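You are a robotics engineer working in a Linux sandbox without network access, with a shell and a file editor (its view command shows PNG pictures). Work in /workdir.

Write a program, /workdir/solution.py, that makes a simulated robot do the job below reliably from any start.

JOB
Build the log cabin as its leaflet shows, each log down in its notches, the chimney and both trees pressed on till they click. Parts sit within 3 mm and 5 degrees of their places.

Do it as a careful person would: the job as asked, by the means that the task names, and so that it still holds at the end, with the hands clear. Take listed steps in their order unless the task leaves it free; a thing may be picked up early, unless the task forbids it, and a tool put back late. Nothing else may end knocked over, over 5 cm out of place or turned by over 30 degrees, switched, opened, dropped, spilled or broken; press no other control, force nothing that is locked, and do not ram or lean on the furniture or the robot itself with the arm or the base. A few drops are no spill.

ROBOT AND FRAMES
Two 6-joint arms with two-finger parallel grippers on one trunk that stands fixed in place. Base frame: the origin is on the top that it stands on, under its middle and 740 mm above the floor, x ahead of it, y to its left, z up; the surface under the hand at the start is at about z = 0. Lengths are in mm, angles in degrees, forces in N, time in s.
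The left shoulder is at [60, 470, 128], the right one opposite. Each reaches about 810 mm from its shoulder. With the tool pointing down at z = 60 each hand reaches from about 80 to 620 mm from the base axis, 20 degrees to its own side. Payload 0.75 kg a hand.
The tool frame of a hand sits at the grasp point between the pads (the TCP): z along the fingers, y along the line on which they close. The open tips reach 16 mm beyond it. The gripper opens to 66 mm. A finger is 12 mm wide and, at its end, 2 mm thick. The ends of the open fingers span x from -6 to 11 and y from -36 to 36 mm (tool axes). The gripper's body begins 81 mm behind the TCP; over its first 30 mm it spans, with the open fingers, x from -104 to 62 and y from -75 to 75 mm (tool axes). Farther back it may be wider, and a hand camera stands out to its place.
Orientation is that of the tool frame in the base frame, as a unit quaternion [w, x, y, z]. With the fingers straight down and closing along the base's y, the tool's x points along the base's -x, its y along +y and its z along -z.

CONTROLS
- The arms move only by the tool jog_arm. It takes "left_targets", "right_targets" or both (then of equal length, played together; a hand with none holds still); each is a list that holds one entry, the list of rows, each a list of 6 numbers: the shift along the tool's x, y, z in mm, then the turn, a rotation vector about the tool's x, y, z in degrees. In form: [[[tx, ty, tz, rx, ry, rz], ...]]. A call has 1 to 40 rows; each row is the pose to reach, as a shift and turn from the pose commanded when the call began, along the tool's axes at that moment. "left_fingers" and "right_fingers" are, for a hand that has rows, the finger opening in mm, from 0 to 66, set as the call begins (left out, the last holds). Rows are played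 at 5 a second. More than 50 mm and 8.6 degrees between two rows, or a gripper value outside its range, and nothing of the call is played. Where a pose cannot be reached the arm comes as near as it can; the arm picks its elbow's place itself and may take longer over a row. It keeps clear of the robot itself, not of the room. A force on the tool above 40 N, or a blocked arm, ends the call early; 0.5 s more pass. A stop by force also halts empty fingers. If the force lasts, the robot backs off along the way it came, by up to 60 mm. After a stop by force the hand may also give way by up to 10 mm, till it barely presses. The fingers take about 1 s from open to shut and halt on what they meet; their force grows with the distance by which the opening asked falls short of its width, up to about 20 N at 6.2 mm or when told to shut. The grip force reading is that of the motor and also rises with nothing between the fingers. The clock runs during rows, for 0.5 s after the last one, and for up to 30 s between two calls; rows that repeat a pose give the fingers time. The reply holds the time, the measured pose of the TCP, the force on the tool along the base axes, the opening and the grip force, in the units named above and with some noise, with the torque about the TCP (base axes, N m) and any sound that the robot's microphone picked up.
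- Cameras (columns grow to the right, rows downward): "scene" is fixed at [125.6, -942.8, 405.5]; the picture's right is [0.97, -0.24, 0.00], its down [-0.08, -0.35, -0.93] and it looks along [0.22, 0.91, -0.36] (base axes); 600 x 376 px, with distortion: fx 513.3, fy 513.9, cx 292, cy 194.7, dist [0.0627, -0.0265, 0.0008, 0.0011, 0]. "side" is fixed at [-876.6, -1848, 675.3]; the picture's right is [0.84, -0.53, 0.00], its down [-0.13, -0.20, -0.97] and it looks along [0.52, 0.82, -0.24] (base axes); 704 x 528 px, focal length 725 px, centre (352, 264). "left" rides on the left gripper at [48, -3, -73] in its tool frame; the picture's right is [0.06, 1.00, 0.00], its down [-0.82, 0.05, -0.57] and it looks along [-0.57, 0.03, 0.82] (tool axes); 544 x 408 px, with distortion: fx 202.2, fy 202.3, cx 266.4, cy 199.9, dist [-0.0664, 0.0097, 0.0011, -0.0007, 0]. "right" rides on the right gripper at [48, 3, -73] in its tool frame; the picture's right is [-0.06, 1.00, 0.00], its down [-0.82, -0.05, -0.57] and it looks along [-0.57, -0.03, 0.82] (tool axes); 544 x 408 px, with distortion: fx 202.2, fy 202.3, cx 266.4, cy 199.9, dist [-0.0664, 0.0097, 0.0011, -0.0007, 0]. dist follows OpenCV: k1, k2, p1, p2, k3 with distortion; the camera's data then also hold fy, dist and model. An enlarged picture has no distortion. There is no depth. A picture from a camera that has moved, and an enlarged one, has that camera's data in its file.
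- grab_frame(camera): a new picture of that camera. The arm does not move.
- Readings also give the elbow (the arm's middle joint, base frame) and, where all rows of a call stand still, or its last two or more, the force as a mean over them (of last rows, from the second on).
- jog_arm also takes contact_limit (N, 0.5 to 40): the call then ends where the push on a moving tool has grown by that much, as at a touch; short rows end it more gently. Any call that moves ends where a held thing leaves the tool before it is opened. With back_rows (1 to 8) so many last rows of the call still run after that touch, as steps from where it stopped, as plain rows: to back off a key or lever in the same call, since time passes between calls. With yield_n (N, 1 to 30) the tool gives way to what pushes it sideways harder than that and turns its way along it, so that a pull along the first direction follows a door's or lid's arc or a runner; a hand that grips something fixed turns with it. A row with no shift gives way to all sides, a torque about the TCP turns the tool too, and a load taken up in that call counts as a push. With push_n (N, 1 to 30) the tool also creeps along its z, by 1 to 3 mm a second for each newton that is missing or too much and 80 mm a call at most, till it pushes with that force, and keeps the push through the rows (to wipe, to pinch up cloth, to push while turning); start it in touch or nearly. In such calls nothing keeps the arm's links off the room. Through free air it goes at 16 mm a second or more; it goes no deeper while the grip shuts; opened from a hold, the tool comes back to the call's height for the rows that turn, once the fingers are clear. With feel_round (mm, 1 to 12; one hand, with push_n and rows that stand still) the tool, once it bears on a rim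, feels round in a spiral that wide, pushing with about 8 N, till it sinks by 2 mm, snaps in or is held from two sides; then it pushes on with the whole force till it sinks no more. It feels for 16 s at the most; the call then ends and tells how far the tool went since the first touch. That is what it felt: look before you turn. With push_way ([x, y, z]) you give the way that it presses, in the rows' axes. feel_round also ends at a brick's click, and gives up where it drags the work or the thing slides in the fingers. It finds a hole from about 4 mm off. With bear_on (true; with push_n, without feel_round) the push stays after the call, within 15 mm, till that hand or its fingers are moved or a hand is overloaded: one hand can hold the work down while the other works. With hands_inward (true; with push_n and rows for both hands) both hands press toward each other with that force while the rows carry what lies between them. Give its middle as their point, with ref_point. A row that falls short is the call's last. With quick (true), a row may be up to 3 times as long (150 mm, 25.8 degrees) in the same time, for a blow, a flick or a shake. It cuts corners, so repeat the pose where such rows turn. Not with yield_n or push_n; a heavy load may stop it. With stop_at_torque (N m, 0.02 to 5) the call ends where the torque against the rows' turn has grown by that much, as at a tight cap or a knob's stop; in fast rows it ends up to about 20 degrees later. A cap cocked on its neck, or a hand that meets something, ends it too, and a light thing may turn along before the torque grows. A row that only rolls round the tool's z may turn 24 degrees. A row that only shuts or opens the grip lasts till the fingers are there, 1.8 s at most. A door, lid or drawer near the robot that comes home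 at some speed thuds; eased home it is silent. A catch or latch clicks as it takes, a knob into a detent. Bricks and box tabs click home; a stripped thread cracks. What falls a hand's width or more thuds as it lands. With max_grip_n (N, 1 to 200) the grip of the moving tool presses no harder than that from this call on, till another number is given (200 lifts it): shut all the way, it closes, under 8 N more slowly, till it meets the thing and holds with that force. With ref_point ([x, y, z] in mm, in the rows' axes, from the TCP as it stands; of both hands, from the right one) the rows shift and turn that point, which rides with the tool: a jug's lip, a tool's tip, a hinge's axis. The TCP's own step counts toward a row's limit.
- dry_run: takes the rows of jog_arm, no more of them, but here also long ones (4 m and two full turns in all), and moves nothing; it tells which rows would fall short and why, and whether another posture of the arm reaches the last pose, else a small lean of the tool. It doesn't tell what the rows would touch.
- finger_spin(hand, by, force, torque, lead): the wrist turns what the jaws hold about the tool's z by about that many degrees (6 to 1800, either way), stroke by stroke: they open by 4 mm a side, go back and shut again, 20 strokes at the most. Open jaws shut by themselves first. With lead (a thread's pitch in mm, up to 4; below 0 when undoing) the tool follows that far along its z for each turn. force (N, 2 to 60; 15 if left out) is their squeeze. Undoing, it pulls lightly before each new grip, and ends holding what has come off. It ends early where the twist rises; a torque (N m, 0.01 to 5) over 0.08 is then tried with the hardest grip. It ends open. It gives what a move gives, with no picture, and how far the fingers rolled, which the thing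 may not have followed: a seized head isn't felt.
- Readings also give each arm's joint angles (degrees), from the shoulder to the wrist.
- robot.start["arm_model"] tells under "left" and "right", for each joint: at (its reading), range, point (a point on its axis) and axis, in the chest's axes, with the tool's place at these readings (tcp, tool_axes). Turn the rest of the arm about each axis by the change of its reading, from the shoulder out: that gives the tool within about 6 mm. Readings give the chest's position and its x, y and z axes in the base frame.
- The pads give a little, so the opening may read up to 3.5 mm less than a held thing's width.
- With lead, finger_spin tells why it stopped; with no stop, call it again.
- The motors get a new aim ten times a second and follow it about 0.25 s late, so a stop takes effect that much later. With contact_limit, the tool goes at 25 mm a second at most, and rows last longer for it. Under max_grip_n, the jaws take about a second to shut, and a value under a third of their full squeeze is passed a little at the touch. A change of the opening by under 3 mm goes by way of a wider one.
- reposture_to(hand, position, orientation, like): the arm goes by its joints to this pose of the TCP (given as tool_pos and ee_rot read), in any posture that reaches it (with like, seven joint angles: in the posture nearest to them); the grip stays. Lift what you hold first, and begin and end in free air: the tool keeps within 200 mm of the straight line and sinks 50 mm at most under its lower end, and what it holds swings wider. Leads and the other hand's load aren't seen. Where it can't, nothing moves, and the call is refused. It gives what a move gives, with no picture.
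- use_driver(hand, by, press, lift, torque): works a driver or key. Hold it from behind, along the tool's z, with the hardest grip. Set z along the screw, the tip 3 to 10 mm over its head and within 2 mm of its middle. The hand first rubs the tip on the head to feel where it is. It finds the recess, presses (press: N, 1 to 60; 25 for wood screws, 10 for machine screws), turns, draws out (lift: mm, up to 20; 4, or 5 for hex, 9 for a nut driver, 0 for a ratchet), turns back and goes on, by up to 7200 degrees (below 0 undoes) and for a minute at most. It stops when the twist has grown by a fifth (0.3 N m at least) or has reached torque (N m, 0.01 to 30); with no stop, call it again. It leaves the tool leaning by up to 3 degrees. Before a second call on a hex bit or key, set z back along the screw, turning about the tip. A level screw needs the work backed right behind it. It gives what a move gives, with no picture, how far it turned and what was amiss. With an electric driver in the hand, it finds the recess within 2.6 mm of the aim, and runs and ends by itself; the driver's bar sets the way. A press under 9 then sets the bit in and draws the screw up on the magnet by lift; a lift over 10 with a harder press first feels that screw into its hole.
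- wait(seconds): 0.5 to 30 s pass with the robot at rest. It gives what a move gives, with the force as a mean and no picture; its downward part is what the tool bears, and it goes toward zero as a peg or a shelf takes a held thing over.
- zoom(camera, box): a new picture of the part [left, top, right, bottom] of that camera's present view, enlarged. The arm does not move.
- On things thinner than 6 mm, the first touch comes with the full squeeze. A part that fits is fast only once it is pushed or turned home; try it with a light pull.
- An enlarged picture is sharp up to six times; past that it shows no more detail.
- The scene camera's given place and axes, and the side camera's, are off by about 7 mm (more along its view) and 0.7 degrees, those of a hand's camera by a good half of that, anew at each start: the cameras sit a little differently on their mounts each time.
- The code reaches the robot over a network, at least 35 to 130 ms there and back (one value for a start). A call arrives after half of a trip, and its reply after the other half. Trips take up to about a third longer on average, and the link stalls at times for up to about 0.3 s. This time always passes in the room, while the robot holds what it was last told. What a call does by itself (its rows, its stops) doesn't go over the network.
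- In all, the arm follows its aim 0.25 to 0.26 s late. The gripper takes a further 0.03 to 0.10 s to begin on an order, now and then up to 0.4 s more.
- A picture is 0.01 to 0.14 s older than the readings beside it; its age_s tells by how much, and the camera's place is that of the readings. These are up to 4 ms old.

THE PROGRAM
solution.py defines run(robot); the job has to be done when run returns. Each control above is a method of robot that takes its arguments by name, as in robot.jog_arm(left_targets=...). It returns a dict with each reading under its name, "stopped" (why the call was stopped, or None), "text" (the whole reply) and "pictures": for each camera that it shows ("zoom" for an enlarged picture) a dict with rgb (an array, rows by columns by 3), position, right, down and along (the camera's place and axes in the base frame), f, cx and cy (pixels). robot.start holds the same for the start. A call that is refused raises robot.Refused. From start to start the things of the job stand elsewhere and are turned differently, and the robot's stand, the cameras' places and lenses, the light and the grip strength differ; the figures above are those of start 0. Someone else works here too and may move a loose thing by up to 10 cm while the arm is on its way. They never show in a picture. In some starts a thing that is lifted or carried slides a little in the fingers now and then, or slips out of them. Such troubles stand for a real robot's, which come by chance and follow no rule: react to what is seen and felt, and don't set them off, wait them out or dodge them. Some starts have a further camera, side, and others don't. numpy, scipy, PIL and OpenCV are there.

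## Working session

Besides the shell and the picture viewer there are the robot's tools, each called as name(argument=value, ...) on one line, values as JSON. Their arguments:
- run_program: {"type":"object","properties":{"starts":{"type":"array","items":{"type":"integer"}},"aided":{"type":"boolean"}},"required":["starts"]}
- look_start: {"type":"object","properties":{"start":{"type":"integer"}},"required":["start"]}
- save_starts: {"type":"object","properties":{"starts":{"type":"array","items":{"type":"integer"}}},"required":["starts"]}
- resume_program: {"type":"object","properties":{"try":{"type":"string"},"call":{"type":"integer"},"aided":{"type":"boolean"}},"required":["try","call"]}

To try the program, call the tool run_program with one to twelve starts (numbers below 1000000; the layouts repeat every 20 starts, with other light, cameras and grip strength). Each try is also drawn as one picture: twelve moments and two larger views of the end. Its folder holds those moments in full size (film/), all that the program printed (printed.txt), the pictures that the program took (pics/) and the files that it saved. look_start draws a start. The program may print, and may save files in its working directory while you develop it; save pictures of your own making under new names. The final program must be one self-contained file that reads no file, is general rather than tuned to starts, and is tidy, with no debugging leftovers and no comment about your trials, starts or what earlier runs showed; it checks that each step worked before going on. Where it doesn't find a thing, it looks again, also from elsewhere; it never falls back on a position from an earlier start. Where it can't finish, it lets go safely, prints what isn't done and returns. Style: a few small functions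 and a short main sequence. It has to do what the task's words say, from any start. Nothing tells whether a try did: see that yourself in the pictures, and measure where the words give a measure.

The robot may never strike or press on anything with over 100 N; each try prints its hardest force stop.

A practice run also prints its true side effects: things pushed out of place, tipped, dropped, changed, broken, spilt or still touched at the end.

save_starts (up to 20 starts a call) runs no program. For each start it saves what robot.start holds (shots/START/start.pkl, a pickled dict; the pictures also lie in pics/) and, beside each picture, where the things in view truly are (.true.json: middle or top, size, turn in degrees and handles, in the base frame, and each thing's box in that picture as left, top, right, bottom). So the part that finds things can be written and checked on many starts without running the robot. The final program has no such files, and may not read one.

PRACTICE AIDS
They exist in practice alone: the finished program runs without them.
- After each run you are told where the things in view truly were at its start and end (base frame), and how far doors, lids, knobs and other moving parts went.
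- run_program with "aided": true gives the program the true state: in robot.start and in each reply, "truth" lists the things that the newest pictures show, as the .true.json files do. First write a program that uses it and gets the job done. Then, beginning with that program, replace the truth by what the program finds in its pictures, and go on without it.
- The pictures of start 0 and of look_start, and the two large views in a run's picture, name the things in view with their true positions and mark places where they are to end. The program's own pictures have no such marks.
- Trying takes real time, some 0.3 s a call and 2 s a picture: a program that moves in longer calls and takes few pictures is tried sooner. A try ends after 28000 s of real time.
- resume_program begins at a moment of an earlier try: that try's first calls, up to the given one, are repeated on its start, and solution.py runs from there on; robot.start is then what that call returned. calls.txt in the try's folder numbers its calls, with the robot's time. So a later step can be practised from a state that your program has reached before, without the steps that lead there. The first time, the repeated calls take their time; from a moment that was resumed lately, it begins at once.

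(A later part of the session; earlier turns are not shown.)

View /tmp/m.png

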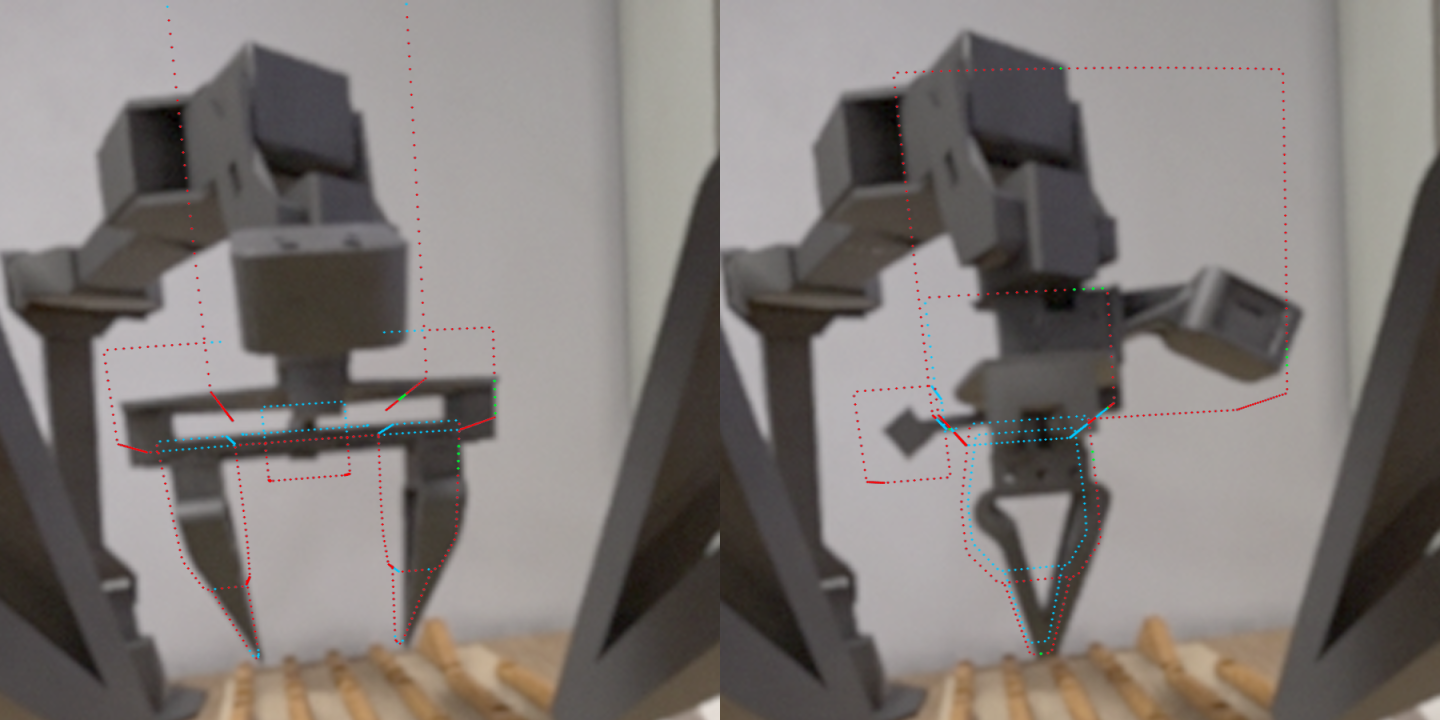

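```bash
cd /workdir && ls -la . src dev runs | head -100 && cat src/10_geometry.py src/15_parts.py
```

```text
.:
total 44
drwxr-xr-x  8 agent agent 4096 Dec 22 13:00 .
drwxr-xr-x 22 root  root  4096 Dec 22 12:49 ..
drwxr-xr-x  2 agent agent 4096 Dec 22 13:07 dev
drwxr-xr-x  2 agent agent 4096 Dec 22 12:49 pics
drwxr-xr-x 11 agent agent 4096 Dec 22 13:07 runs
drwxr-xr-x 22 agent agent 4096 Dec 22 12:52 shots
-rw-r--r--  1 agent agent 8283 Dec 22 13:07 solution.py
drwxr-xr-x  2 agent agent 4096 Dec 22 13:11 src
drwxr-xr-x  3 agent agent 4096 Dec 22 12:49 start0

dev:
total 48
drwxr-xr-x 2 agent agent 4096 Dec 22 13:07 .
drwxr-xr-x 8 agent agent 4096 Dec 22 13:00 ..
-rw-r--r-- 1 agent agent 4612 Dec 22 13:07 ba.py
-rw-r--r-- 1 agent agent  774 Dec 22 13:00 data.py
-rw-r--r-- 1 agent agent 1563 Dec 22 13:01 geo.py
-rw-r--r-- 1 agent agent  909 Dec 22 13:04 kin.py
-rw-r--r-- 1 agent agent  857 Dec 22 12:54 mont.py
-rw-r--r-- 1 agent agent 1597 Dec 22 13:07 par.json
-rw-r--r-- 1 agent agent 3178 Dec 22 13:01 pshapes.py
-rw-r--r-- 1 agent agent  851 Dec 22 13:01 vis.py
-rw-r--r-- 1 agent agent 2605 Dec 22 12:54 x0.py

runs:
total 44
drwxr-xr-x 11 agent agent 4096 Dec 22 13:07 .
drwxr-xr-x  8 agent agent 4096 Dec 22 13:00 ..
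drwxr-xr-x  4 agent agent 4096 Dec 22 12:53 002_start0
drwxr-xr-x  4 agent agent 4096 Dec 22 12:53 003_start0
drwxr-xr-x  4 agent agent 4096 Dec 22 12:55 004_start0
drwxr-xr-x  4 agent agent 4096 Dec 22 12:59 005_start0
drwxr-xr-x  4 agent agent 4096 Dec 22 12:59 005_start20
drwxr-xr-x  4 agent agent 4096 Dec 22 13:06 006_start1
drwxr-xr-x  4 agent agent 4096 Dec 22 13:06 006_start2
drwxr-xr-x  4 agent agent 4096 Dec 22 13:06 006_start3
drwxr-xr-x  4 agent agent 4096 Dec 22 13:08 007_start1

src:
total 40
drwxr-xr-x 2 agent agent  4096 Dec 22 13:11 .
drwxr-xr-x 8 agent agent  4096 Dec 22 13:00 ..
-rw-r--r-- 1 agent agent  3638 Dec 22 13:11 10_geometry.py
-rw-r--r-- 1 agent agent  3883 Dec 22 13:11 15_parts.py
-rw-r--r-- 1 agent agent 11033 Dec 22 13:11 20_vision.py
-rw-r--r-- 1 agent agent  8786 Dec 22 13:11 30_arm.py
import cv2
import numpy as np
from scipy.spatial import ConvexHull
from scipy.spatial.transform import Rotation

# ---------------------------------------------------------------- poses (4 x 4, mm and degrees)


def shift(x=0.0, y=0.0, z=0.0):
    T = np.eye(4)
    T[:3, 3] = x, y, z
    return T


def turn(x=0.0, y=0.0, z=0.0):
    T = np.eye(4)
    T[:3, :3] = cv2.Rodrigues(np.radians([x, y, z]))[0]
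    return T


def frame(origin, x, y, z):
    T = shift(*origin)
    T[:3, :3] = Rotation.from_matrix(np.column_stack([x, y, z])).as_matrix()
    return T


def motion(v):
    return shift(*v[:3]) @ turn(*v[3:])


def motion_of(T):
    return np.r_[T[:3, 3], Rotation.from_matrix(T[:3, :3]).as_rotvec(degrees=True)]


def between(A, B):
    """Shift and turn that lead from pose A to pose B, in A's axes."""
    return motion_of(inv(A) @ B)


def apply(T, points):
    return np.asarray(points, float) @ T[:3, :3].T + T[:3, 3]


def unit(v):
    return v / np.maximum(norm(v, axis=-1, keepdims=True), 1e-9)


def yaw_of(T):
    return np.degrees(np.arctan2(T[1, 0], T[0, 0]))


inv, norm = np.linalg.inv, np.linalg.norm

# ---------------------------------------------------------------- shapes

TABLE, BOARD, GRASS, LOG, BARK, FIR, BRICK, DOOR, PEG, FINGER = range(10)


class Shape:
    """A union of coloured convex pieces, with sample points along their edges."""

    def __init__(self, pieces, step=3.0):
        self.pieces, samples = [], []
        for colour, corners in pieces:
            corners = np.asarray(corners, float)
            hull = ConvexHull(corners)
            middle = (corners.min(0) + corners.max(0)) / 2
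            planes = np.unique(hull.equations.round(4), axis=0)
            self.pieces.append((colour, planes, middle, norm(corners - middle, axis=1).max()))
            for i, j, k in [(i, j, k) for i, row in enumerate(hull.neighbors) for k, j in enumerate(row) if j > i]:
                n1, n2 = hull.equations[i, :3], hull.equations[j, :3]
                a, b = corners[np.delete(hull.simplices[i], k)]
                count = max(1, round(norm(b - a) / step)) if n1 @ n2 < 0.9999 else 0
                samples += [np.r_[a + (b - a) * (s + 0.5) / count, (b - a) / count, n1, n2, colour]
                            for s in range(count)]
        samples = np.array(samples)
        samples = samples[self.distance(samples[:, :3]) > -0.1]
        self.points, self.steps, self.face1, self.face2 = np.split(samples[:, :12], 4, axis=1)
        self.colours = samples[:, 12].astype(int)
        self.hulls = [np.asarray(corners, float) for _, corners in pieces]
        self.corners = np.vstack(self.hulls)
        cells = np.vstack([self.corners, self.points])
        self.cloud = cells[np.unique((cells / 5).round(), axis=0, return_index=True)[1]]
        self.radius = norm(self.corners, axis=1).max()

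    def distance(self, points):
        """About how far the points lie outside the shape; negative inside."""
        return np.min([(points @ p[:, :3].T + p[:, 3]).max(1) for _, p, _, _ in self.pieces], axis=0)


def box(xs, ys, zs):
    return np.array([(x, y, z) for x in xs for y in ys for z in zs], float)


def beam(xs, half_section):
    """A prism along x whose section is the given (y, z) points and their mirror images."""
    return np.array([(x, s * y, z) for x in xs for y, z in half_section for s in (-1, 1)], float)


def lathe(outline, at=(0, 0, 0), sides=20):
    """A round piece about z from its (radius, z) points."""
    angles = np.arange(sides) * 2 * np.pi / sides
    return np.array([(r * np.cos(a), r * np.sin(a), z) for r, z in outline for a in angles]) + at


# ---------------------------------------------------------------- the kit

UPPER_HALF = [(11, 0), (9.3, 6.6), (4.2, 12)]
LOWER_HALF = [(y, -z) for y, z in UPPER_HALF]
PEG_OUTLINE = [(3, 0), (3, 8.5), (1.8, 10)]
PLATE_TOP, CABIN_Y, DOOR_Y, TREE_X, TREE_Y, CHIMNEY_X, RIDGE_TOP = 18, 20, -38, 75, -78, 50, 64.5


def log_pieces(length, section):
    half = length / 2
    waist = [(y, z) if abs(z) < 6 else (9.45, 6 * np.sign(z)) for y, z in section if abs(z) < 10]
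    spans = [(-half, 13.3 - half), (36.7 - half, half - 36.7), (half - 13.3, half)]
    return [(LOG, beam((-half, half), waist))] + [(LOG, beam(span, section)) for span in spans]


def gable_pieces():
    cheek = np.array([(x, y, z) for x, z in [(8, 0), (8, 42.7), (62.5, 4), (62.5, 0)] for y in (-11, 11)])
    return log_pieces(125, LOWER_HALF) + [(LOG, cheek), (LOG, cheek * [-1, 1, 1]),
                                          (LOG, box((-8, 8), (-11, 11), (0, 28.2)))]


def base_pieces():
    pieces = [(GRASS, np.vstack([box((a - 110, 110 - a), (b - 100, 100 - b), (c, PLATE_TOP - c))
                                 for a, b, c in [(0, 1.2, 1.2), (1.2, 0, 1.2), (1.2, 1.2, 0)]]))]
    frame = (PLATE_TOP, PLATE_TOP + 7.7)
    for s in (-1, 1):
        sill = shift(60 * s, CABIN_Y, PLATE_TOP) @ turn(z=90)
        pieces += [(LOG, apply(sill, corners)) for _, corners in log_pieces(125, UPPER_HALF)]
        pieces += [(PEG, lathe(PEG_OUTLINE, (TREE_X * s, TREE_Y, PLATE_TOP), 12)),
                   (BARK, box((-20.5, 20.5), (DOOR_Y + 4.9 * s, DOOR_Y + 7.5 * s), frame)),
                   (BARK, box((17.9 * s, 20.5 * s), (DOOR_Y - 7.5, DOOR_Y + 7.5), frame))]
    return pieces


def roof_pieces():
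    slope = np.array([(x, y, z) for x in (-89.6, 89.6) for y, z in [(0, 55), (0, 49), (69.7, 6.5), (69.2, 0)]])
    return [(BARK, slope), (BARK, slope * [1, -1, 1]), (BARK, box((-89.5, 89.5), (-8.7, 8.7), (49.3, RIDGE_TOP))),
            (PEG, lathe(PEG_OUTLINE, (CHIMNEY_X, 0, RIDGE_TOP), 12))]


def tree_pieces():
    tiers = [[(15, 12), (15, 21), (9, 34)], [(12, 34), (6, 47)], [(8.3, 47), (1, 63.6)]]
    return [(FIR, lathe(tier)) for tier in tiers] + [(BARK, lathe([(9, 0), (9, 12)]))]


def door_pieces():
    return [(DOOR, box((-17, 17), (-4, 4), (-26, 26)))]


def chimney_pieces():
    return [(BRICK, lathe([(8.9, 0), (8.9, 26)])), (BRICK, lathe([(10.5, 26), (10.5, 29.5)]))]


class Kind:
    """A sort of part: its shape, the turns that leave it the same, how it can lie and where to grip it.

    A grip is a frame whose y axis is the line on which the fingers close, with the width there.
    """

    def __init__(self, name, pieces, alike=(), grips=(), step=3.0):
        self.name, self.shape, self.colour = name, Shape(pieces, step), pieces[0][0]
        self.alike, self.grips = [np.eye(4), *alike], grips
        self.rests = [shift(z=-self.shape.corners[:, 2].min())]


HALF_TURN = [turn(z=180)]
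FLIPS = [turn(z=180), turn(x=180), turn(y=180)]
SPINS = [turn(z=a) for a in range(15, 360, 15)]
BASE = Kind("cabin base", base_pieces())
TRAY = Kind("board", [(BOARD, box((-170, 170), (-160, 160), (0, 9)))], HALF_TURN, step=6)
LONG_LOG = Kind("long log", log_pieces(170, UPPER_HALF + LOWER_HALF), FLIPS, [(shift(z=2), 22)])
SHORT_LOG = Kind("short log", log_pieces(125, UPPER_HALF + LOWER_HALF), FLIPS, [(shift(z=2), 22)])
GABLE = Kind("gable", gable_pieces(), HALF_TURN, [(shift(z=16), 22)])
POLE = Kind("ridge pole", [(BARK, apply(turn(y=90), lathe([(7, -79), (7, 79)])))], HALF_TURN, [(shift(z=5), 14)])
PANEL = Kind("door", door_pieces(), (), [(shift(z=15) @ turn(z=90), 34)], step=2)
ROOF = Kind("roof", roof_pieces(), (), [(shift(z=61), 18)])
CHIMNEY = Kind("chimney", chimney_pieces(), SPINS, [(shift(z=22) @ turn(z=a), 21) for a in range(0, 180, 15)], step=2)
TREE = Kind("tree", tree_pieces(), SPINS, [(shift(z=19) @ turn(z=a), 30) for a in range(0, 180, 15)], step=2)
```

```bash
cd /workdir && cat src/20_vision.py src/30_arm.py
```

```text
# ---------------------------------------------------------------- fitting shapes to pictures

# log(R/G), log(B/G) and log brightness of each colour, and how much these vary within a picture
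TINTS = np.array([(0.23, -0.25, 4.80), (0.17, -0.19, 5.00), (-0.17, -0.35, 4.68), (0.38, -0.54, 4.60),
                  (0.25, -0.11, 4.00), (-0.33, -0.37, 4.03), (0.81, -0.14, 4.10), (0.55, -0.12, 4.10),
                  (0.17, -0.26, 4.95), (0.09, -0.02, 3.70)], np.float32)
TINT_SPREAD = np.array([0.05, 0.06, 0.3], np.float32)


def tint(rgb):
    c = np.log(rgb.astype(np.float32) + 8)
    return np.stack([c[..., 0] - c[..., 1], c[..., 2] - c[..., 1], c.mean(-1)], -1) / TINT_SPREAD


class Body:
    """A frame, perhaps with a shape, that rides on its parent."""

    def __init__(self, name, shape=None, local=np.eye(4), parent=None, sharp=True):
        self.name, self.shape, self.local, self.parent, self.sharp = name, shape, local, parent, sharp

    @property
    def pose(self):
        return self.parent.pose @ self.local if self.parent else self.local

    def put(self, pose, parent=None):
        self.parent, self.local = parent, inv(parent.pose) @ pose if parent else pose

    def pivot(self):
        """The axes about which it is adjusted: those of the hand that holds it, else upright ones at its origin."""
        return self.parent.pose if self.parent and not self.parent.shape else shift(*self.pose[:3, 3])

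    def rides_on(self, other):
        return self is other or (self.parent is not None and self.parent.rides_on(other))


class View:
    """A picture and the camera that took it."""

    def __init__(self, picture, camera):
        self.rgb, self.camera, self.f = picture["rgb"].astype(np.float32), camera, picture["f"]
        self.K = np.array([[self.f, 0, picture["cx"]], [0, picture.get("fy", self.f), picture["cy"]], [0, 0, 1]])
        self.K[:2, 2] -= PIXEL_OFFSET
        self.dist = np.array(picture.get("dist", np.zeros(5)), float)
        self.size = np.array(self.rgb.shape[1::-1])

    def project(self, points):
        c = apply(inv(self.camera.pose), points)
        x, y = (c[:, :2] / np.maximum(c[:, 2:], 1e-3)).clip(-3, 3).T
        k1, k2, p1, p2, k3 = self.dist
        r2 = x * x + y * y
        bend = 1 + r2 * (k1 + r2 * (k2 + r2 * k3))
        bent = np.c_[x * bend + 2 * p1 * x * y + p2 * (r2 + 2 * x * x),
                     y * bend + 2 * p2 * x * y + p1 * (r2 + 2 * y * y)]
        return bent * np.diag(self.K)[:2] + self.K[:2, 2]

    def rays(self, pixels):
        flat = cv2.undistortPoints(np.asarray(pixels, float)[:, None], self.K, self.dist)[:, 0]
        return unit(np.c_[flat, np.ones(len(flat))] @ self.camera.pose[:3, :3].T)

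    def contains(self, pixels, margin=4):
        return ((pixels > margin) & (pixels < self.size - 1 - margin)).all(-1)

    def along(self, pixels, normals, offsets):
        """Colours at the offsets along a line through each pixel."""
        at = pixels[:, None] + normals[:, None] * np.atleast_2d(offsets)[..., None]
        return cv2.remap(self.rgb, at.astype(np.float32), None, cv2.INTER_LINEAR, borderMode=cv2.BORDER_REPLICATE)


PIXEL_OFFSET = 0.5


def cast(origin, rays, bodies):
    """Distance, index of the body and colour that each ray meets first."""
    depth, owner = np.full(len(rays), np.inf), np.full(len(rays), -1)
    colours = np.full(len(rays), TABLE)
    for index, body in enumerate(bodies):
        T = body.pose
        start = (origin - T[:3, 3]) @ T[:3, :3]
        near = np.flatnonzero(passes(rays, T[:3, 3] - origin, body.shape.radius))
        local = rays[near] @ T[:3, :3]
        for colour, planes, middle, radius in body.shape.pieces if len(near) else ():
            close = passes(local, middle - start, radius)
            if close.any():
                slope = planes[:, :3] @ local[close].T + 1e-12
                cut = -(planes[:, :3] @ start + planes[:, 3])[:, None] / slope
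                enter, leave = np.where(slope < 0, cut, 0).max(0), np.where(slope > 0, cut, np.inf).min(0)
                hit = (enter < leave) & (enter < depth[near[close]])
                which = near[close][hit]
                depth[which], owner[which], colours[which] = enter[hit], index, colour
    return depth, owner, colours


def passes(rays, middle, radius):
    gap = middle @ middle - radius * radius
    return rays @ middle > (np.sqrt(gap) if gap > 0 else -np.inf)


class Outline:
    """The points of the bodies' outlines that should show in a view, and where the picture has such edges."""

    def __init__(self, view, bodies, reach):
        self.view, eye = view, view.camera.pose[:3, 3]
        rows = np.vstack([self.rim(body, index, eye) for index, body in enumerate(bodies) if body.sharp])
        rows = rows[view.contains(view.project(rows[:, :3]))]
        points, outward, owner, colour = rows[:, :3], rows[:, 3:6], rows[:, 6], rows[:, 7].astype(int)
        pixels = view.project(points)
        tangents = view.project(points + 0.1 * rows[:, 8:11]) - pixels
        normals = unit(tangents) @ [[0, 1], [-1, 0]]
        scale = ((view.project(points + 0.1 * outward) - pixels) * normals).sum(1) * 10
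        normals, scale = normals * np.sign(scale)[:, None], np.maximum(abs(scale), 1e-3)
        probes = points + outward / scale[:, None] * np.array([-3, -0.5, 0.5, 3.5])[:, None, None]
        depth, met, seen = [a.reshape(4, -1) for a in cast(eye, unit(probes.reshape(-1, 3) - eye), bodies)]
        change = (TINTS[seen[2]] - TINTS[colour]) / TINT_SPREAD
        change[colour == FINGER] = 0, -2, 3
        blunt = np.array([not body.sharp for body in bodies] + [False])
        keep = ((met[1] == owner) & (seen[0] == colour) & (seen[1] == colour) & (seen[2] == seen[3])
                & ~blunt[met].any(0) & (depth[2] > norm(points - eye, axis=1) - 3) & (norm(change, axis=1) > 1.5))
        self.points, self.pixels, self.normals = points[keep], pixels[keep], normals[keep]
        self.gradient, self.change = (outward * scale[:, None])[keep], change[keep]
        self.owner, self.colour = owner[keep].astype(int), colour[keep]
        self.length = np.minimum(norm(tangents[keep], axis=1) * 10, 6)
        self.offsets, self.scores = self.search(reach) if keep.any() else (np.zeros((0, 3)),) * 2

    @staticmethod
    def rim(body, index, eye):
        shape, T = body.shape, body.pose
        sight = shape.points - (eye - T[:3, 3]) @ T[:3, :3]
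        on = (sight * shape.face1).sum(1) * (sight * shape.face2).sum(1) < 0
        outward = unit(np.cross(sight[on], shape.steps[on]))
        outward *= np.sign((outward * (shape.face1 + shape.face2)[on]).sum(1))[:, None]
        return np.c_[apply(T, shape.points[on]), outward @ T[:3, :3].T, np.full(on.sum(), index),
                     shape.colours[on], shape.steps[on] @ T[:3, :3].T]

    def search(self, reach):
        """Offsets (pixels) and scores (0 to 1) of the three best matching colour steps across each point."""
        line = tint(self.view.along(self.pixels, self.normals, np.arange(-reach - 3, reach + 4)))
        step = 0.5 * (line[:, 4:] + line[:, 3:-1] - line[:, 1:-3] - line[:, :-4])
        step[self.colour == FINGER, :, 0] = 0
        size = norm(self.change, axis=1)[:, None]
        ahead = (step * self.change[:, None]).sum(2) / size
        likeness = ahead.clip(0) / np.maximum(norm(step, axis=2), 1e-6)
        score = (np.minimum(ahead / np.minimum(0.6 * size, 3.5), 1).clip(0) ** 2 * likeness ** 2)[:, 1:-1]
        score *= (ahead[:, 1:-1] >= ahead[:, :-2]) & (ahead[:, 1:-1] > ahead[:, 2:])
        best = np.argsort(-score, axis=1)[:, :3]
        offsets = np.column_stack([self.sharpen(k - reach) for k in best.T]) if reach <= 4 else best - reach
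        return offsets, np.take_along_axis(score, best, 1)

    def sharpen(self, offset):
        """Where the colour is an even mix of those on both sides of the step."""
        line = self.view.along(self.pixels, self.normals, offset[:, None] + np.arange(-2.5, 2.6, 0.25))
        mix = ((line[:, :3].mean(1) ** GAMMA + line[:, -3:].mean(1) ** GAMMA) / 2) ** (1 / GAMMA)
        inside = ((tint(line) - tint(mix)[:, None]) * self.change[:, None]).sum(2) < 0
        return offset + 0.25 * inside.sum(1) - 2.625


GAMMA = 1.0


class Fit:
    """Moves the free frames till the bodies' outlines lie on the pictures' edges.

    free maps each frame to how far (mm and degrees about its pivot) it may be from where it is now.
    """

    def __init__(self, views, bodies, free, reaches=(12, 6, 3)):
        self.bodies, self.frames = bodies, list(free)
        self.slack = np.concatenate([np.asarray(s, float) for s in free.values()])
        self.gone = np.zeros(len(self.slack))
        for reach in reaches:
            self.outlines = [Outline(view, bodies, reach) for view in views]
            self.solve(reach)

    def gather(self, name):
        return np.concatenate([getattr(outline, name) for outline in self.outlines])

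    def jacobian(self, outline):
        columns = []
        for frame in self.frames:
            T = frame.pivot()
            carried = np.array([body.rides_on(frame) for body in self.bodies], float)[outline.owner]
            lever = np.radians(np.cross(outline.points - T[:3, 3], outline.gradient))
            columns.append(np.c_[outline.gradient @ T[:3, :3], lever @ T[:3, :3]]
                           * (carried - outline.view.camera.rides_on(frame))[:, None])
        return np.hstack(columns)

    def solve(self, reach):
        J = np.vstack([self.jacobian(outline) for outline in self.outlines]) * self.slack
        offsets, scores, length = self.gather("offsets"), self.gather("scores"), self.gather("length")
        step = np.zeros(len(self.slack))
        for width in np.geomspace(0.6 * reach, max(0.8, 0.12 * reach), 10):
            miss = offsets - (J @ step)[:, None]
            chance = scores * np.exp(-0.5 * (miss / width) ** 2)
            chance /= chance.sum(1, keepdims=True) + 0.3
            weight = length / 12 / max(width, 1)
            normal = J.T @ (J * (chance.sum(1) * weight)[:, None]) + np.eye(len(step))
            step = np.linalg.solve(normal, J.T @ ((chance * offsets).sum(1) * weight) - self.gone)
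        self.miss = offsets - (J @ step)[:, None]
        self.agrees = ((abs(self.miss) < 1.6) & (scores > 0.25)).any(1)
        self.doubts = (np.sqrt(np.diag(inv(normal))) * self.slack).reshape(-1, 6)
        for frame, move in zip(self.frames, (step * self.slack).reshape(-1, 6)):
            frame.put(frame.pivot() @ motion(move) @ inv(frame.pivot()) @ frame.pose, frame.parent)
        self.gone += step

    def support(self, *bodies):
        """The share of these bodies' outlines that lies on edges, and the outlines' length in pixels."""
        length = self.gather("length") * np.isin(self.gather("owner"), [self.bodies.index(b) for b in bodies])
        return (length * self.agrees).sum() / max(length.sum(), 1e-9), length.sum()

    def doubt(self, frame):
        return self.doubts[self.frames.index(frame)]


# ---------------------------------------------------------------- the arms

DOWN = turn(y=180)
PAD = 6  # the middle of the pads lies this far beyond the TCP
WRIST = (0, 0, -200)
FINGER_TIP = np.vstack([box((-1.4, 7.9), (0, 1.5), (15.4,)), box((-12.4, 16.6), (2.3, 17), (-22.6,))])
FINGER_ROOT = np.vstack([box((-14, 18), (0.5, 18), (-20,)), box((-24, 29), (0.5, 24), (-34, -52)),
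                         box((-22, 22), (0.5, 28), (-81,))])
PALM = [box((-26, 30), (-75, 75), (-115, -81)), box((-104, 36), (-30, 30), (-200, -86)),
        box((36, 66), (-20, 20), (-98, -64))]


class Interrupted(Exception):
    """A step did not go as planned and has to be taken up again."""


class Arm:
    """One arm: where its hand truly is, and moves that allow for the sag and friction of its joints."""

    def __init__(self, robot, side):
        self.robot, self.side, self.sign = robot, side, 1 if side == "left" else -1
        model, chest = robot.start["arm_model"][side], np.array(robot.start["chest position"])
        used = norm(model["axis"], axis=1) > 0.5
        self.zero, self.limits = np.array(model["at"])[used], np.array(model["range"])[used]
        self.points, self.axes = np.array(model["point"])[used] + chest, unit(np.array(model["axis"])[used])
        self.home = frame(model["tcp"] + chest, *model["tool_axes"])
        self.hand = Body(side + " hand")
        picture = robot.start["pictures"][side]
        mount = frame(*(picture[key] for key in ("position", "right", "down", "along")))
        self.camera = Body("camera", None, inv(self.tool(robot.start)) @ mount, self.hand)
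        self.tips = [Body("tip", Shape([(FINGER, FINGER_TIP * [1, s, 1])], 1.5), parent=self.hand) for s in (-1, 1)]
        self.roots = [Body("root", Shape([(FINGER, FINGER_ROOT * [1, s, 1])], 10), parent=self.hand, sharp=False)
                      for s in (-1, 1)]
        self.palm = Body("palm", Shape([(FINGER, corners) for corners in PALM], 15), parent=self.hand, sharp=False)
        self.read_angles = self.zero
        self.bias = np.zeros(6)  # true joint angles less those read
        self.strain = np.zeros(6)  # where each joint's command lies in its dead band, from -1 to 1
        self.stickiness = np.ones(6)
        self.other = None
        self.read(robot.start)

    @property
    def angles(self):
        return self.read_angles + self.bias

    @property
    def gripper(self):
        return self.tips + self.roots + [self.palm]

    def tool(self, reply):
        T = shift(*reply[self.side + "_tool_pos"])
        T[:3, :3] = Rotation.from_quat(np.roll(reply[self.side + "_ee_rot"], -1)).as_matrix()
        return T

    def chain(self, angles):
        """The tool's pose and the joints' points and axes at these angles."""
        T, points, axes = np.eye(4), [], []
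        for point, axis, change in zip(self.points, self.axes, angles - self.zero):
            points.append(apply(T, point))
            axes.append(T[:3, :3] @ axis)
            joint = turn(*axis * change)
            joint[:3, 3] = point - joint[:3, :3] @ point
            T = T @ joint
        return T @ self.home, np.array(points), np.array(axes)

    def solve(self, pose, angles):
        for _ in range(30):
            T, points, axes = self.chain(angles)
            miss = np.r_[pose[:3, 3] - T[:3, 3], motion_of(pose @ inv(T))[3:]]
            if abs(miss).max() < 0.005:
                break
            step = np.linalg.solve(np.c_[np.radians(np.cross(axes, T[:3, 3] - points)), axes].T, miss)
            angles = angles + step * min(1, 25 / abs(step).max())
        return angles

    def stretch(self, pose):
        return norm(apply(pose, WRIST) - self.points[1])

    def posture(self, pose):
        """Joint angles that reach the pose well within the joints' ranges, or None."""
        if not 170 < self.stretch(pose) < 588:
            return None
        x, y, _ = apply(pose, WRIST) - self.points[0]
        heading = np.degrees(np.arctan2(y, x))
        roll = (yaw_of(pose @ turn(z=90)) - 90 - heading + 180) % 360 - 180
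        angles = self.solve(pose, np.array([-self.sign * heading, 0, 100, 0, 70, self.sign * roll]))
        angles[5] = (angles[5] + 180) % 360 - 180
        inside = (angles > self.limits[:, 0] + 8).all() and (angles < self.limits[:, 1] - 8).all()
        reached = abs(between(self.chain(angles)[0], pose)).max() < 0.1
        return angles if inside and reached and angles[4] > 15 and angles[2] > 25 else None

    def read(self, reply):
        self.read_angles = self.solve(self.tool(reply), self.read_angles)
        self.hand.local = self.chain(self.angles)[0]
        self.spread(reply[self.side + "_width"])

    def spread(self, width):
        self.width = width
        for finger, s in zip(self.tips + self.roots, (-1, 1, -1, 1)):
            finger.local = shift(y=s * width / 2)

    def learn(self):
        """Keep what a picture told about the hand's true pose."""
        self.bias = self.solve(self.hand.pose, self.angles) - self.read_angles

    def play(self, angles):
        """The middle and half the width of each joint's dead band, as command less reading."""
        _, points, axes = self.chain(angles)
        lever = np.cross(axes[1], points[1] - points[2])[2] / 1000
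        return (np.array([0, -0.6 - 3.3 * lever, -0.27, 0, 0, 0]),
                np.array([0.15, max(0.8 + 1.6 * lever, 0.5), 0.39, 0.2, 0.34, 0.17]) * self.stickiness)

    def follow(self, path, fingers=None):
        """Go through a list of true joint angles, one a row."""
        for first in range(0, len(path), 36):
            self.play_rows(np.array(path[first:first + 36]) - self.bias, fingers)

    def play_rows(self, goals, fingers):
        start, strain = self.read_angles, self.strain
        sag, half = self.play(start)
        origin, aims = self.chain(start + sag + strain * half)[0], []
        still = abs(goals - start).max(0) < 0.025
        for before, goal in zip([start, *goals], goals):
            strain = np.where(still, strain.clip(-0.5, 0.5), np.sign(goal - before))
            aims = aims or [start + sag + 0.8 * strain * half]
            sag, half = self.play(goal)
            aims.append(goal + sag + strain * half)
        reply = self.jog([between(origin, self.chain(aim)[0]) for aim in aims + aims[-1:]], fingers)
        moved = ~still & (abs(self.read_angles - start) > 0.15)
        short = (goals[-1] - self.read_angles) * strain
        self.strain = np.where(moved, strain * (1 + short.clip(-0.08, 0) / half),
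                               ((aims[-1] - self.read_angles - sag) / half).clip(-1, 1))
        return reply

    def jog(self, rows, fingers=None, **options):
        if fingers is not None:
            options[self.side + "_fingers"] = float(np.clip(fingers, 0, 66))
        reply = self.robot.jog_arm(**{self.side + "_targets": [np.asarray(rows, float).tolist()]}, **options)
        self.read(reply)
        self.other.read(reply)
        if reply["stopped"]:
            self.strain = np.zeros(6)
            raise Interrupted(reply["stopped"])
        return reply

    def grip(self, width):
        self.jog(np.zeros((1, 6)), width)

    def paced(self, corners, step):
        """Rows along a list of joint angles, at most step mm apart and slower at both ends."""
        fine = np.vstack([np.linspace(a, b, 2 + int(abs(b - a).max() / 4))[:-1] for a, b in zip(corners, corners[1:])]
                         + [corners[-1]])
        poses = [self.chain(angles)[0] for angles in fine]
        moves = np.array([between(a, b) for a, b in zip(poses, poses[1:])])
        gone = np.r_[0, np.maximum(norm(moves[:, :3], axis=1) / step, norm(moves[:, 3:], axis=1) / 6).cumsum()]
        ramp = np.arange(1, int(gone[-1] + min(gone[-1], 2)) + 2)
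        marks = np.minimum(np.minimum(ramp, ramp[::-1]), 3).cumsum()
        return np.column_stack([np.interp(marks / marks[-1] * gone[-1], gone, column) for column in fine.T])

    def line(self, start, end):
        """Joint angles along the straight way from one set of angles to a pose."""
        origin, corners = self.chain(start)[0], [start]
        way = between(origin, end)
        for share in np.linspace(0, 1, 2 + int(norm(way[:3]) / 8))[1:]:
            corners.append(self.solve(origin @ motion(way * share), corners[-1]))
        return corners

    def move(self, pose, fingers=None, step=15):
        self.follow(self.paced(self.line(self.angles, pose), step), fingers)

    def settle(self, pose, within=0.6, tries=3):
        """Move to the pose and correct what the readings show to be left."""
        for _ in range(tries):
            miss = between(self.hand.pose, pose)
            if norm(miss[:3]) < within and norm(miss[3:]) < within:
                return
            self.move(pose)
```

```bash
cd /workdir && cat dev/x0.py dev/data.py dev/vis.py dev/mont.py
```

```text
import numpy as np, pickle, os
from scipy.spatial.transform import Rotation as Rot

def quat(q): return Rot.from_quat([q[1],q[2],q[3],q[0]]).as_matrix()
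DOWN=np.diag([-1.,1,-1])
def Rz(a): return Rot.from_euler('z',a,degrees=True).as_matrix()
def Ry(a): return Rot.from_euler('y',a,degrees=True).as_matrix()
def Rx(a): return Rot.from_euler('x',a,degrees=True).as_matrix()
LOG=[]
class Arm:
    def __init__(s,robot,side):
        s.robot=robot; s.side=side; s.take(robot.start); s.cp=s.p.copy(); s.cR=s.R.copy()
    def take(s,r):
        s.r=r; s.p=np.array(r[s.side+'_tool_pos']); s.R=quat(r[s.side+'_ee_rot'])
    def go(s,p,R=None,fingers=None,step=40,hold=0,**kw):
        R=s.cR if R is None else R
        d=s.cR.T@(np.array(p,float)-s.cp); w=Rot.from_matrix(s.cR.T@R).as_rotvec(degrees=True)
        n=int(max(1,np.ceil(np.linalg.norm(d)/step),np.ceil(np.linalg.norm(w)/8)))
        rows=[list(map(float,np.r_[d,w]*min(1,(i+1)/n))) for i in range(n+hold)]
        a={s.side+'_targets':[rows]}
        if fingers is not None: a[s.side+'_fingers']=fingers
        r=s.robot.jog_arm(**a,**kw); s.take(r); s.cp=np.array(p,float); s.cR=R
        print(s.side,'t',r['time_s'],'cmd',s.cp.round(1),'err',(s.p-s.cp).round(1),Rot.from_matrix(s.R@R.T).as_rotvec(degrees=True).round(2),'F',r[s.side+'_force'],'w',r[s.side+'_width'],r['stopped'],list(r['pictures']))
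        return r
import cv2
class Rec:
    def __init__(s,robot):
        s._r=robot; s.start=robot.start; s.Refused=robot.Refused; s.f=open('log.pkl','wb'); s.put('start',{},robot.start)
    def put(s,name,kw,r):
        q=dict(r); q['pictures']={k:dict(v,rgb=cv2.imencode('.png',v['rgb'])[1]) for k,v in r.get('pictures',{}).items()}
        pickle.dump((name,kw,q),s.f); s.f.flush()
    def __getattr__(s,name):
        def call(**kw):
            r=getattr(s._r,name)(**kw); s.put(name,kw,r); return r
        return call
def proj(pic,P):
    M=np.array([pic['right'],pic['down'],pic['along']]); c=(np.atleast_2d(P)-pic['position'])@M.T
    K=np.array([[pic['f'],0,pic['cx']],[0,pic.get('fy',pic['f']),pic['cy']],[0,0,1]])
    return cv2.projectPoints(c,np.zeros(3),np.zeros(3),K,np.array(pic.get('dist',np.zeros(5)),float))[0][:,0],c[:,2]
def zoom_at(robot,cam,pic,P,size):
    (u,v),d=[a[0] for a in proj(pic,np.array(P,float))]
    h=max(size/d*pic['f']/2,40); H,W=pic['rgb'].shape[:2]
    b=[max(0,u-h),max(0,v-h*H/W),min(W,u+h),min(H,v+h*H/W)]
    try: return robot.zoom(camera=cam,box=[int(x) for x in b])
    except robot.Refused as e: print('refused',e,b)
def grab(robot,cam): return robot.grab_frame(camera=cam)['pictures'][cam]
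import pickle, cv2, json, numpy as np, glob
def load(run):
    out=[]; f=open(f'/workdir/runs/{run}/log.pkl','rb')
    while True:
        try: out.append(pickle.load(f))
        except Exception: break
    return out
def pics(run):
    "list of (call index, camera, picture, last readings, truth, is zoom)"
    out=[]; last=None
    for i,(name,kw,r) in enumerate(load(run)):
        if 'left_tool_pos' in r: last=r
        for k,v in r.get('pictures',{}).items():
            v=dict(v,rgb=cv2.imdecode(v['rgb'],1))
            out.append((i,kw.get('camera',k),v,last,r.get('truth'),k=='zoom'))
    return out
def shot(s):
    d=pickle.load(open(f'/workdir/shots/{s}/start.pkl','rb'))
    return d, json.load(open(f'/workdir/shots/{s}/pics/000_scene.true.json'))['things']
import sys; sys.path.insert(0,'/workdir/dev')
from data import *
from mont import mont
np.set_printoptions(precision=2,suppress=True,linewidth=200)
def overlay(view,bodies,k=2,reach=3,flip=True,allrim=False,Outline=None):
    Outline=Outline or globals()['Outline']
    im=cv2.resize(view.rgb.astype(np.uint8)[:,:,::-1],None,fx=k,fy=k,interpolation=cv2.INTER_CUBIC)
    def dot(p,c): cv2.circle(im,tuple(((p+.5)*k*16-8).astype(int)),14,c,-1,cv2.LINE_AA,4)
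    if allrim:
        eye=view.camera.pose[:3,3]
        px=view.project(np.vstack([Outline.rim(b,0,eye) for b in bodies])[:,:3])
        for p in px[view.contains(px,0)]: dot(p,(255,200,0))
    o=Outline(view,bodies,reach)
    ok=((abs(o.offsets)<1.6)&(o.scores>.25)).any(1)
    for p,g in zip(o.pixels,ok): dot(p,(0,255,0) if g else (0,0,255))
    return im[::-1,::-1].copy() if flip else im
import sys, cv2, numpy as np
def mont(ims, cols, out, scale=1.0):
    h=max(i.shape[0] for i in ims); w=max(i.shape[1] for i in ims)
    ims=[cv2.copyMakeBorder(i,0,h-i.shape[0],0,w-i.shape[1],cv2.BORDER_CONSTANT) for i in ims]
    while len(ims)%cols: ims.append(np.zeros_like(ims[0]))
    m=np.vstack([np.hstack(ims[i:i+cols]) for i in range(0,len(ims),cols)])
    if scale!=1: m=cv2.resize(m,None,fx=scale,fy=scale,interpolation=cv2.INTER_AREA if scale<1 else cv2.INTER_CUBIC)
    cv2.imwrite(out,m)
if __name__=='__main__':
    cols=int(sys.argv[1]); scale=float(sys.argv[2]); fs=sys.argv[3:]; flip=fs[0]=='flip'
    if flip: fs=fs[1:]
    ims=[cv2.imread(f) for f in fs]
    if flip: ims=[i[::-1,::-1].copy() for i in ims]
    for i,f in zip(ims,fs): cv2.putText(i,f.split('/')[-1][:-4],(3,14),0,.5,(0,255,255),1)
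    mont(ims,cols,'/tmp/m.png',scale)
```

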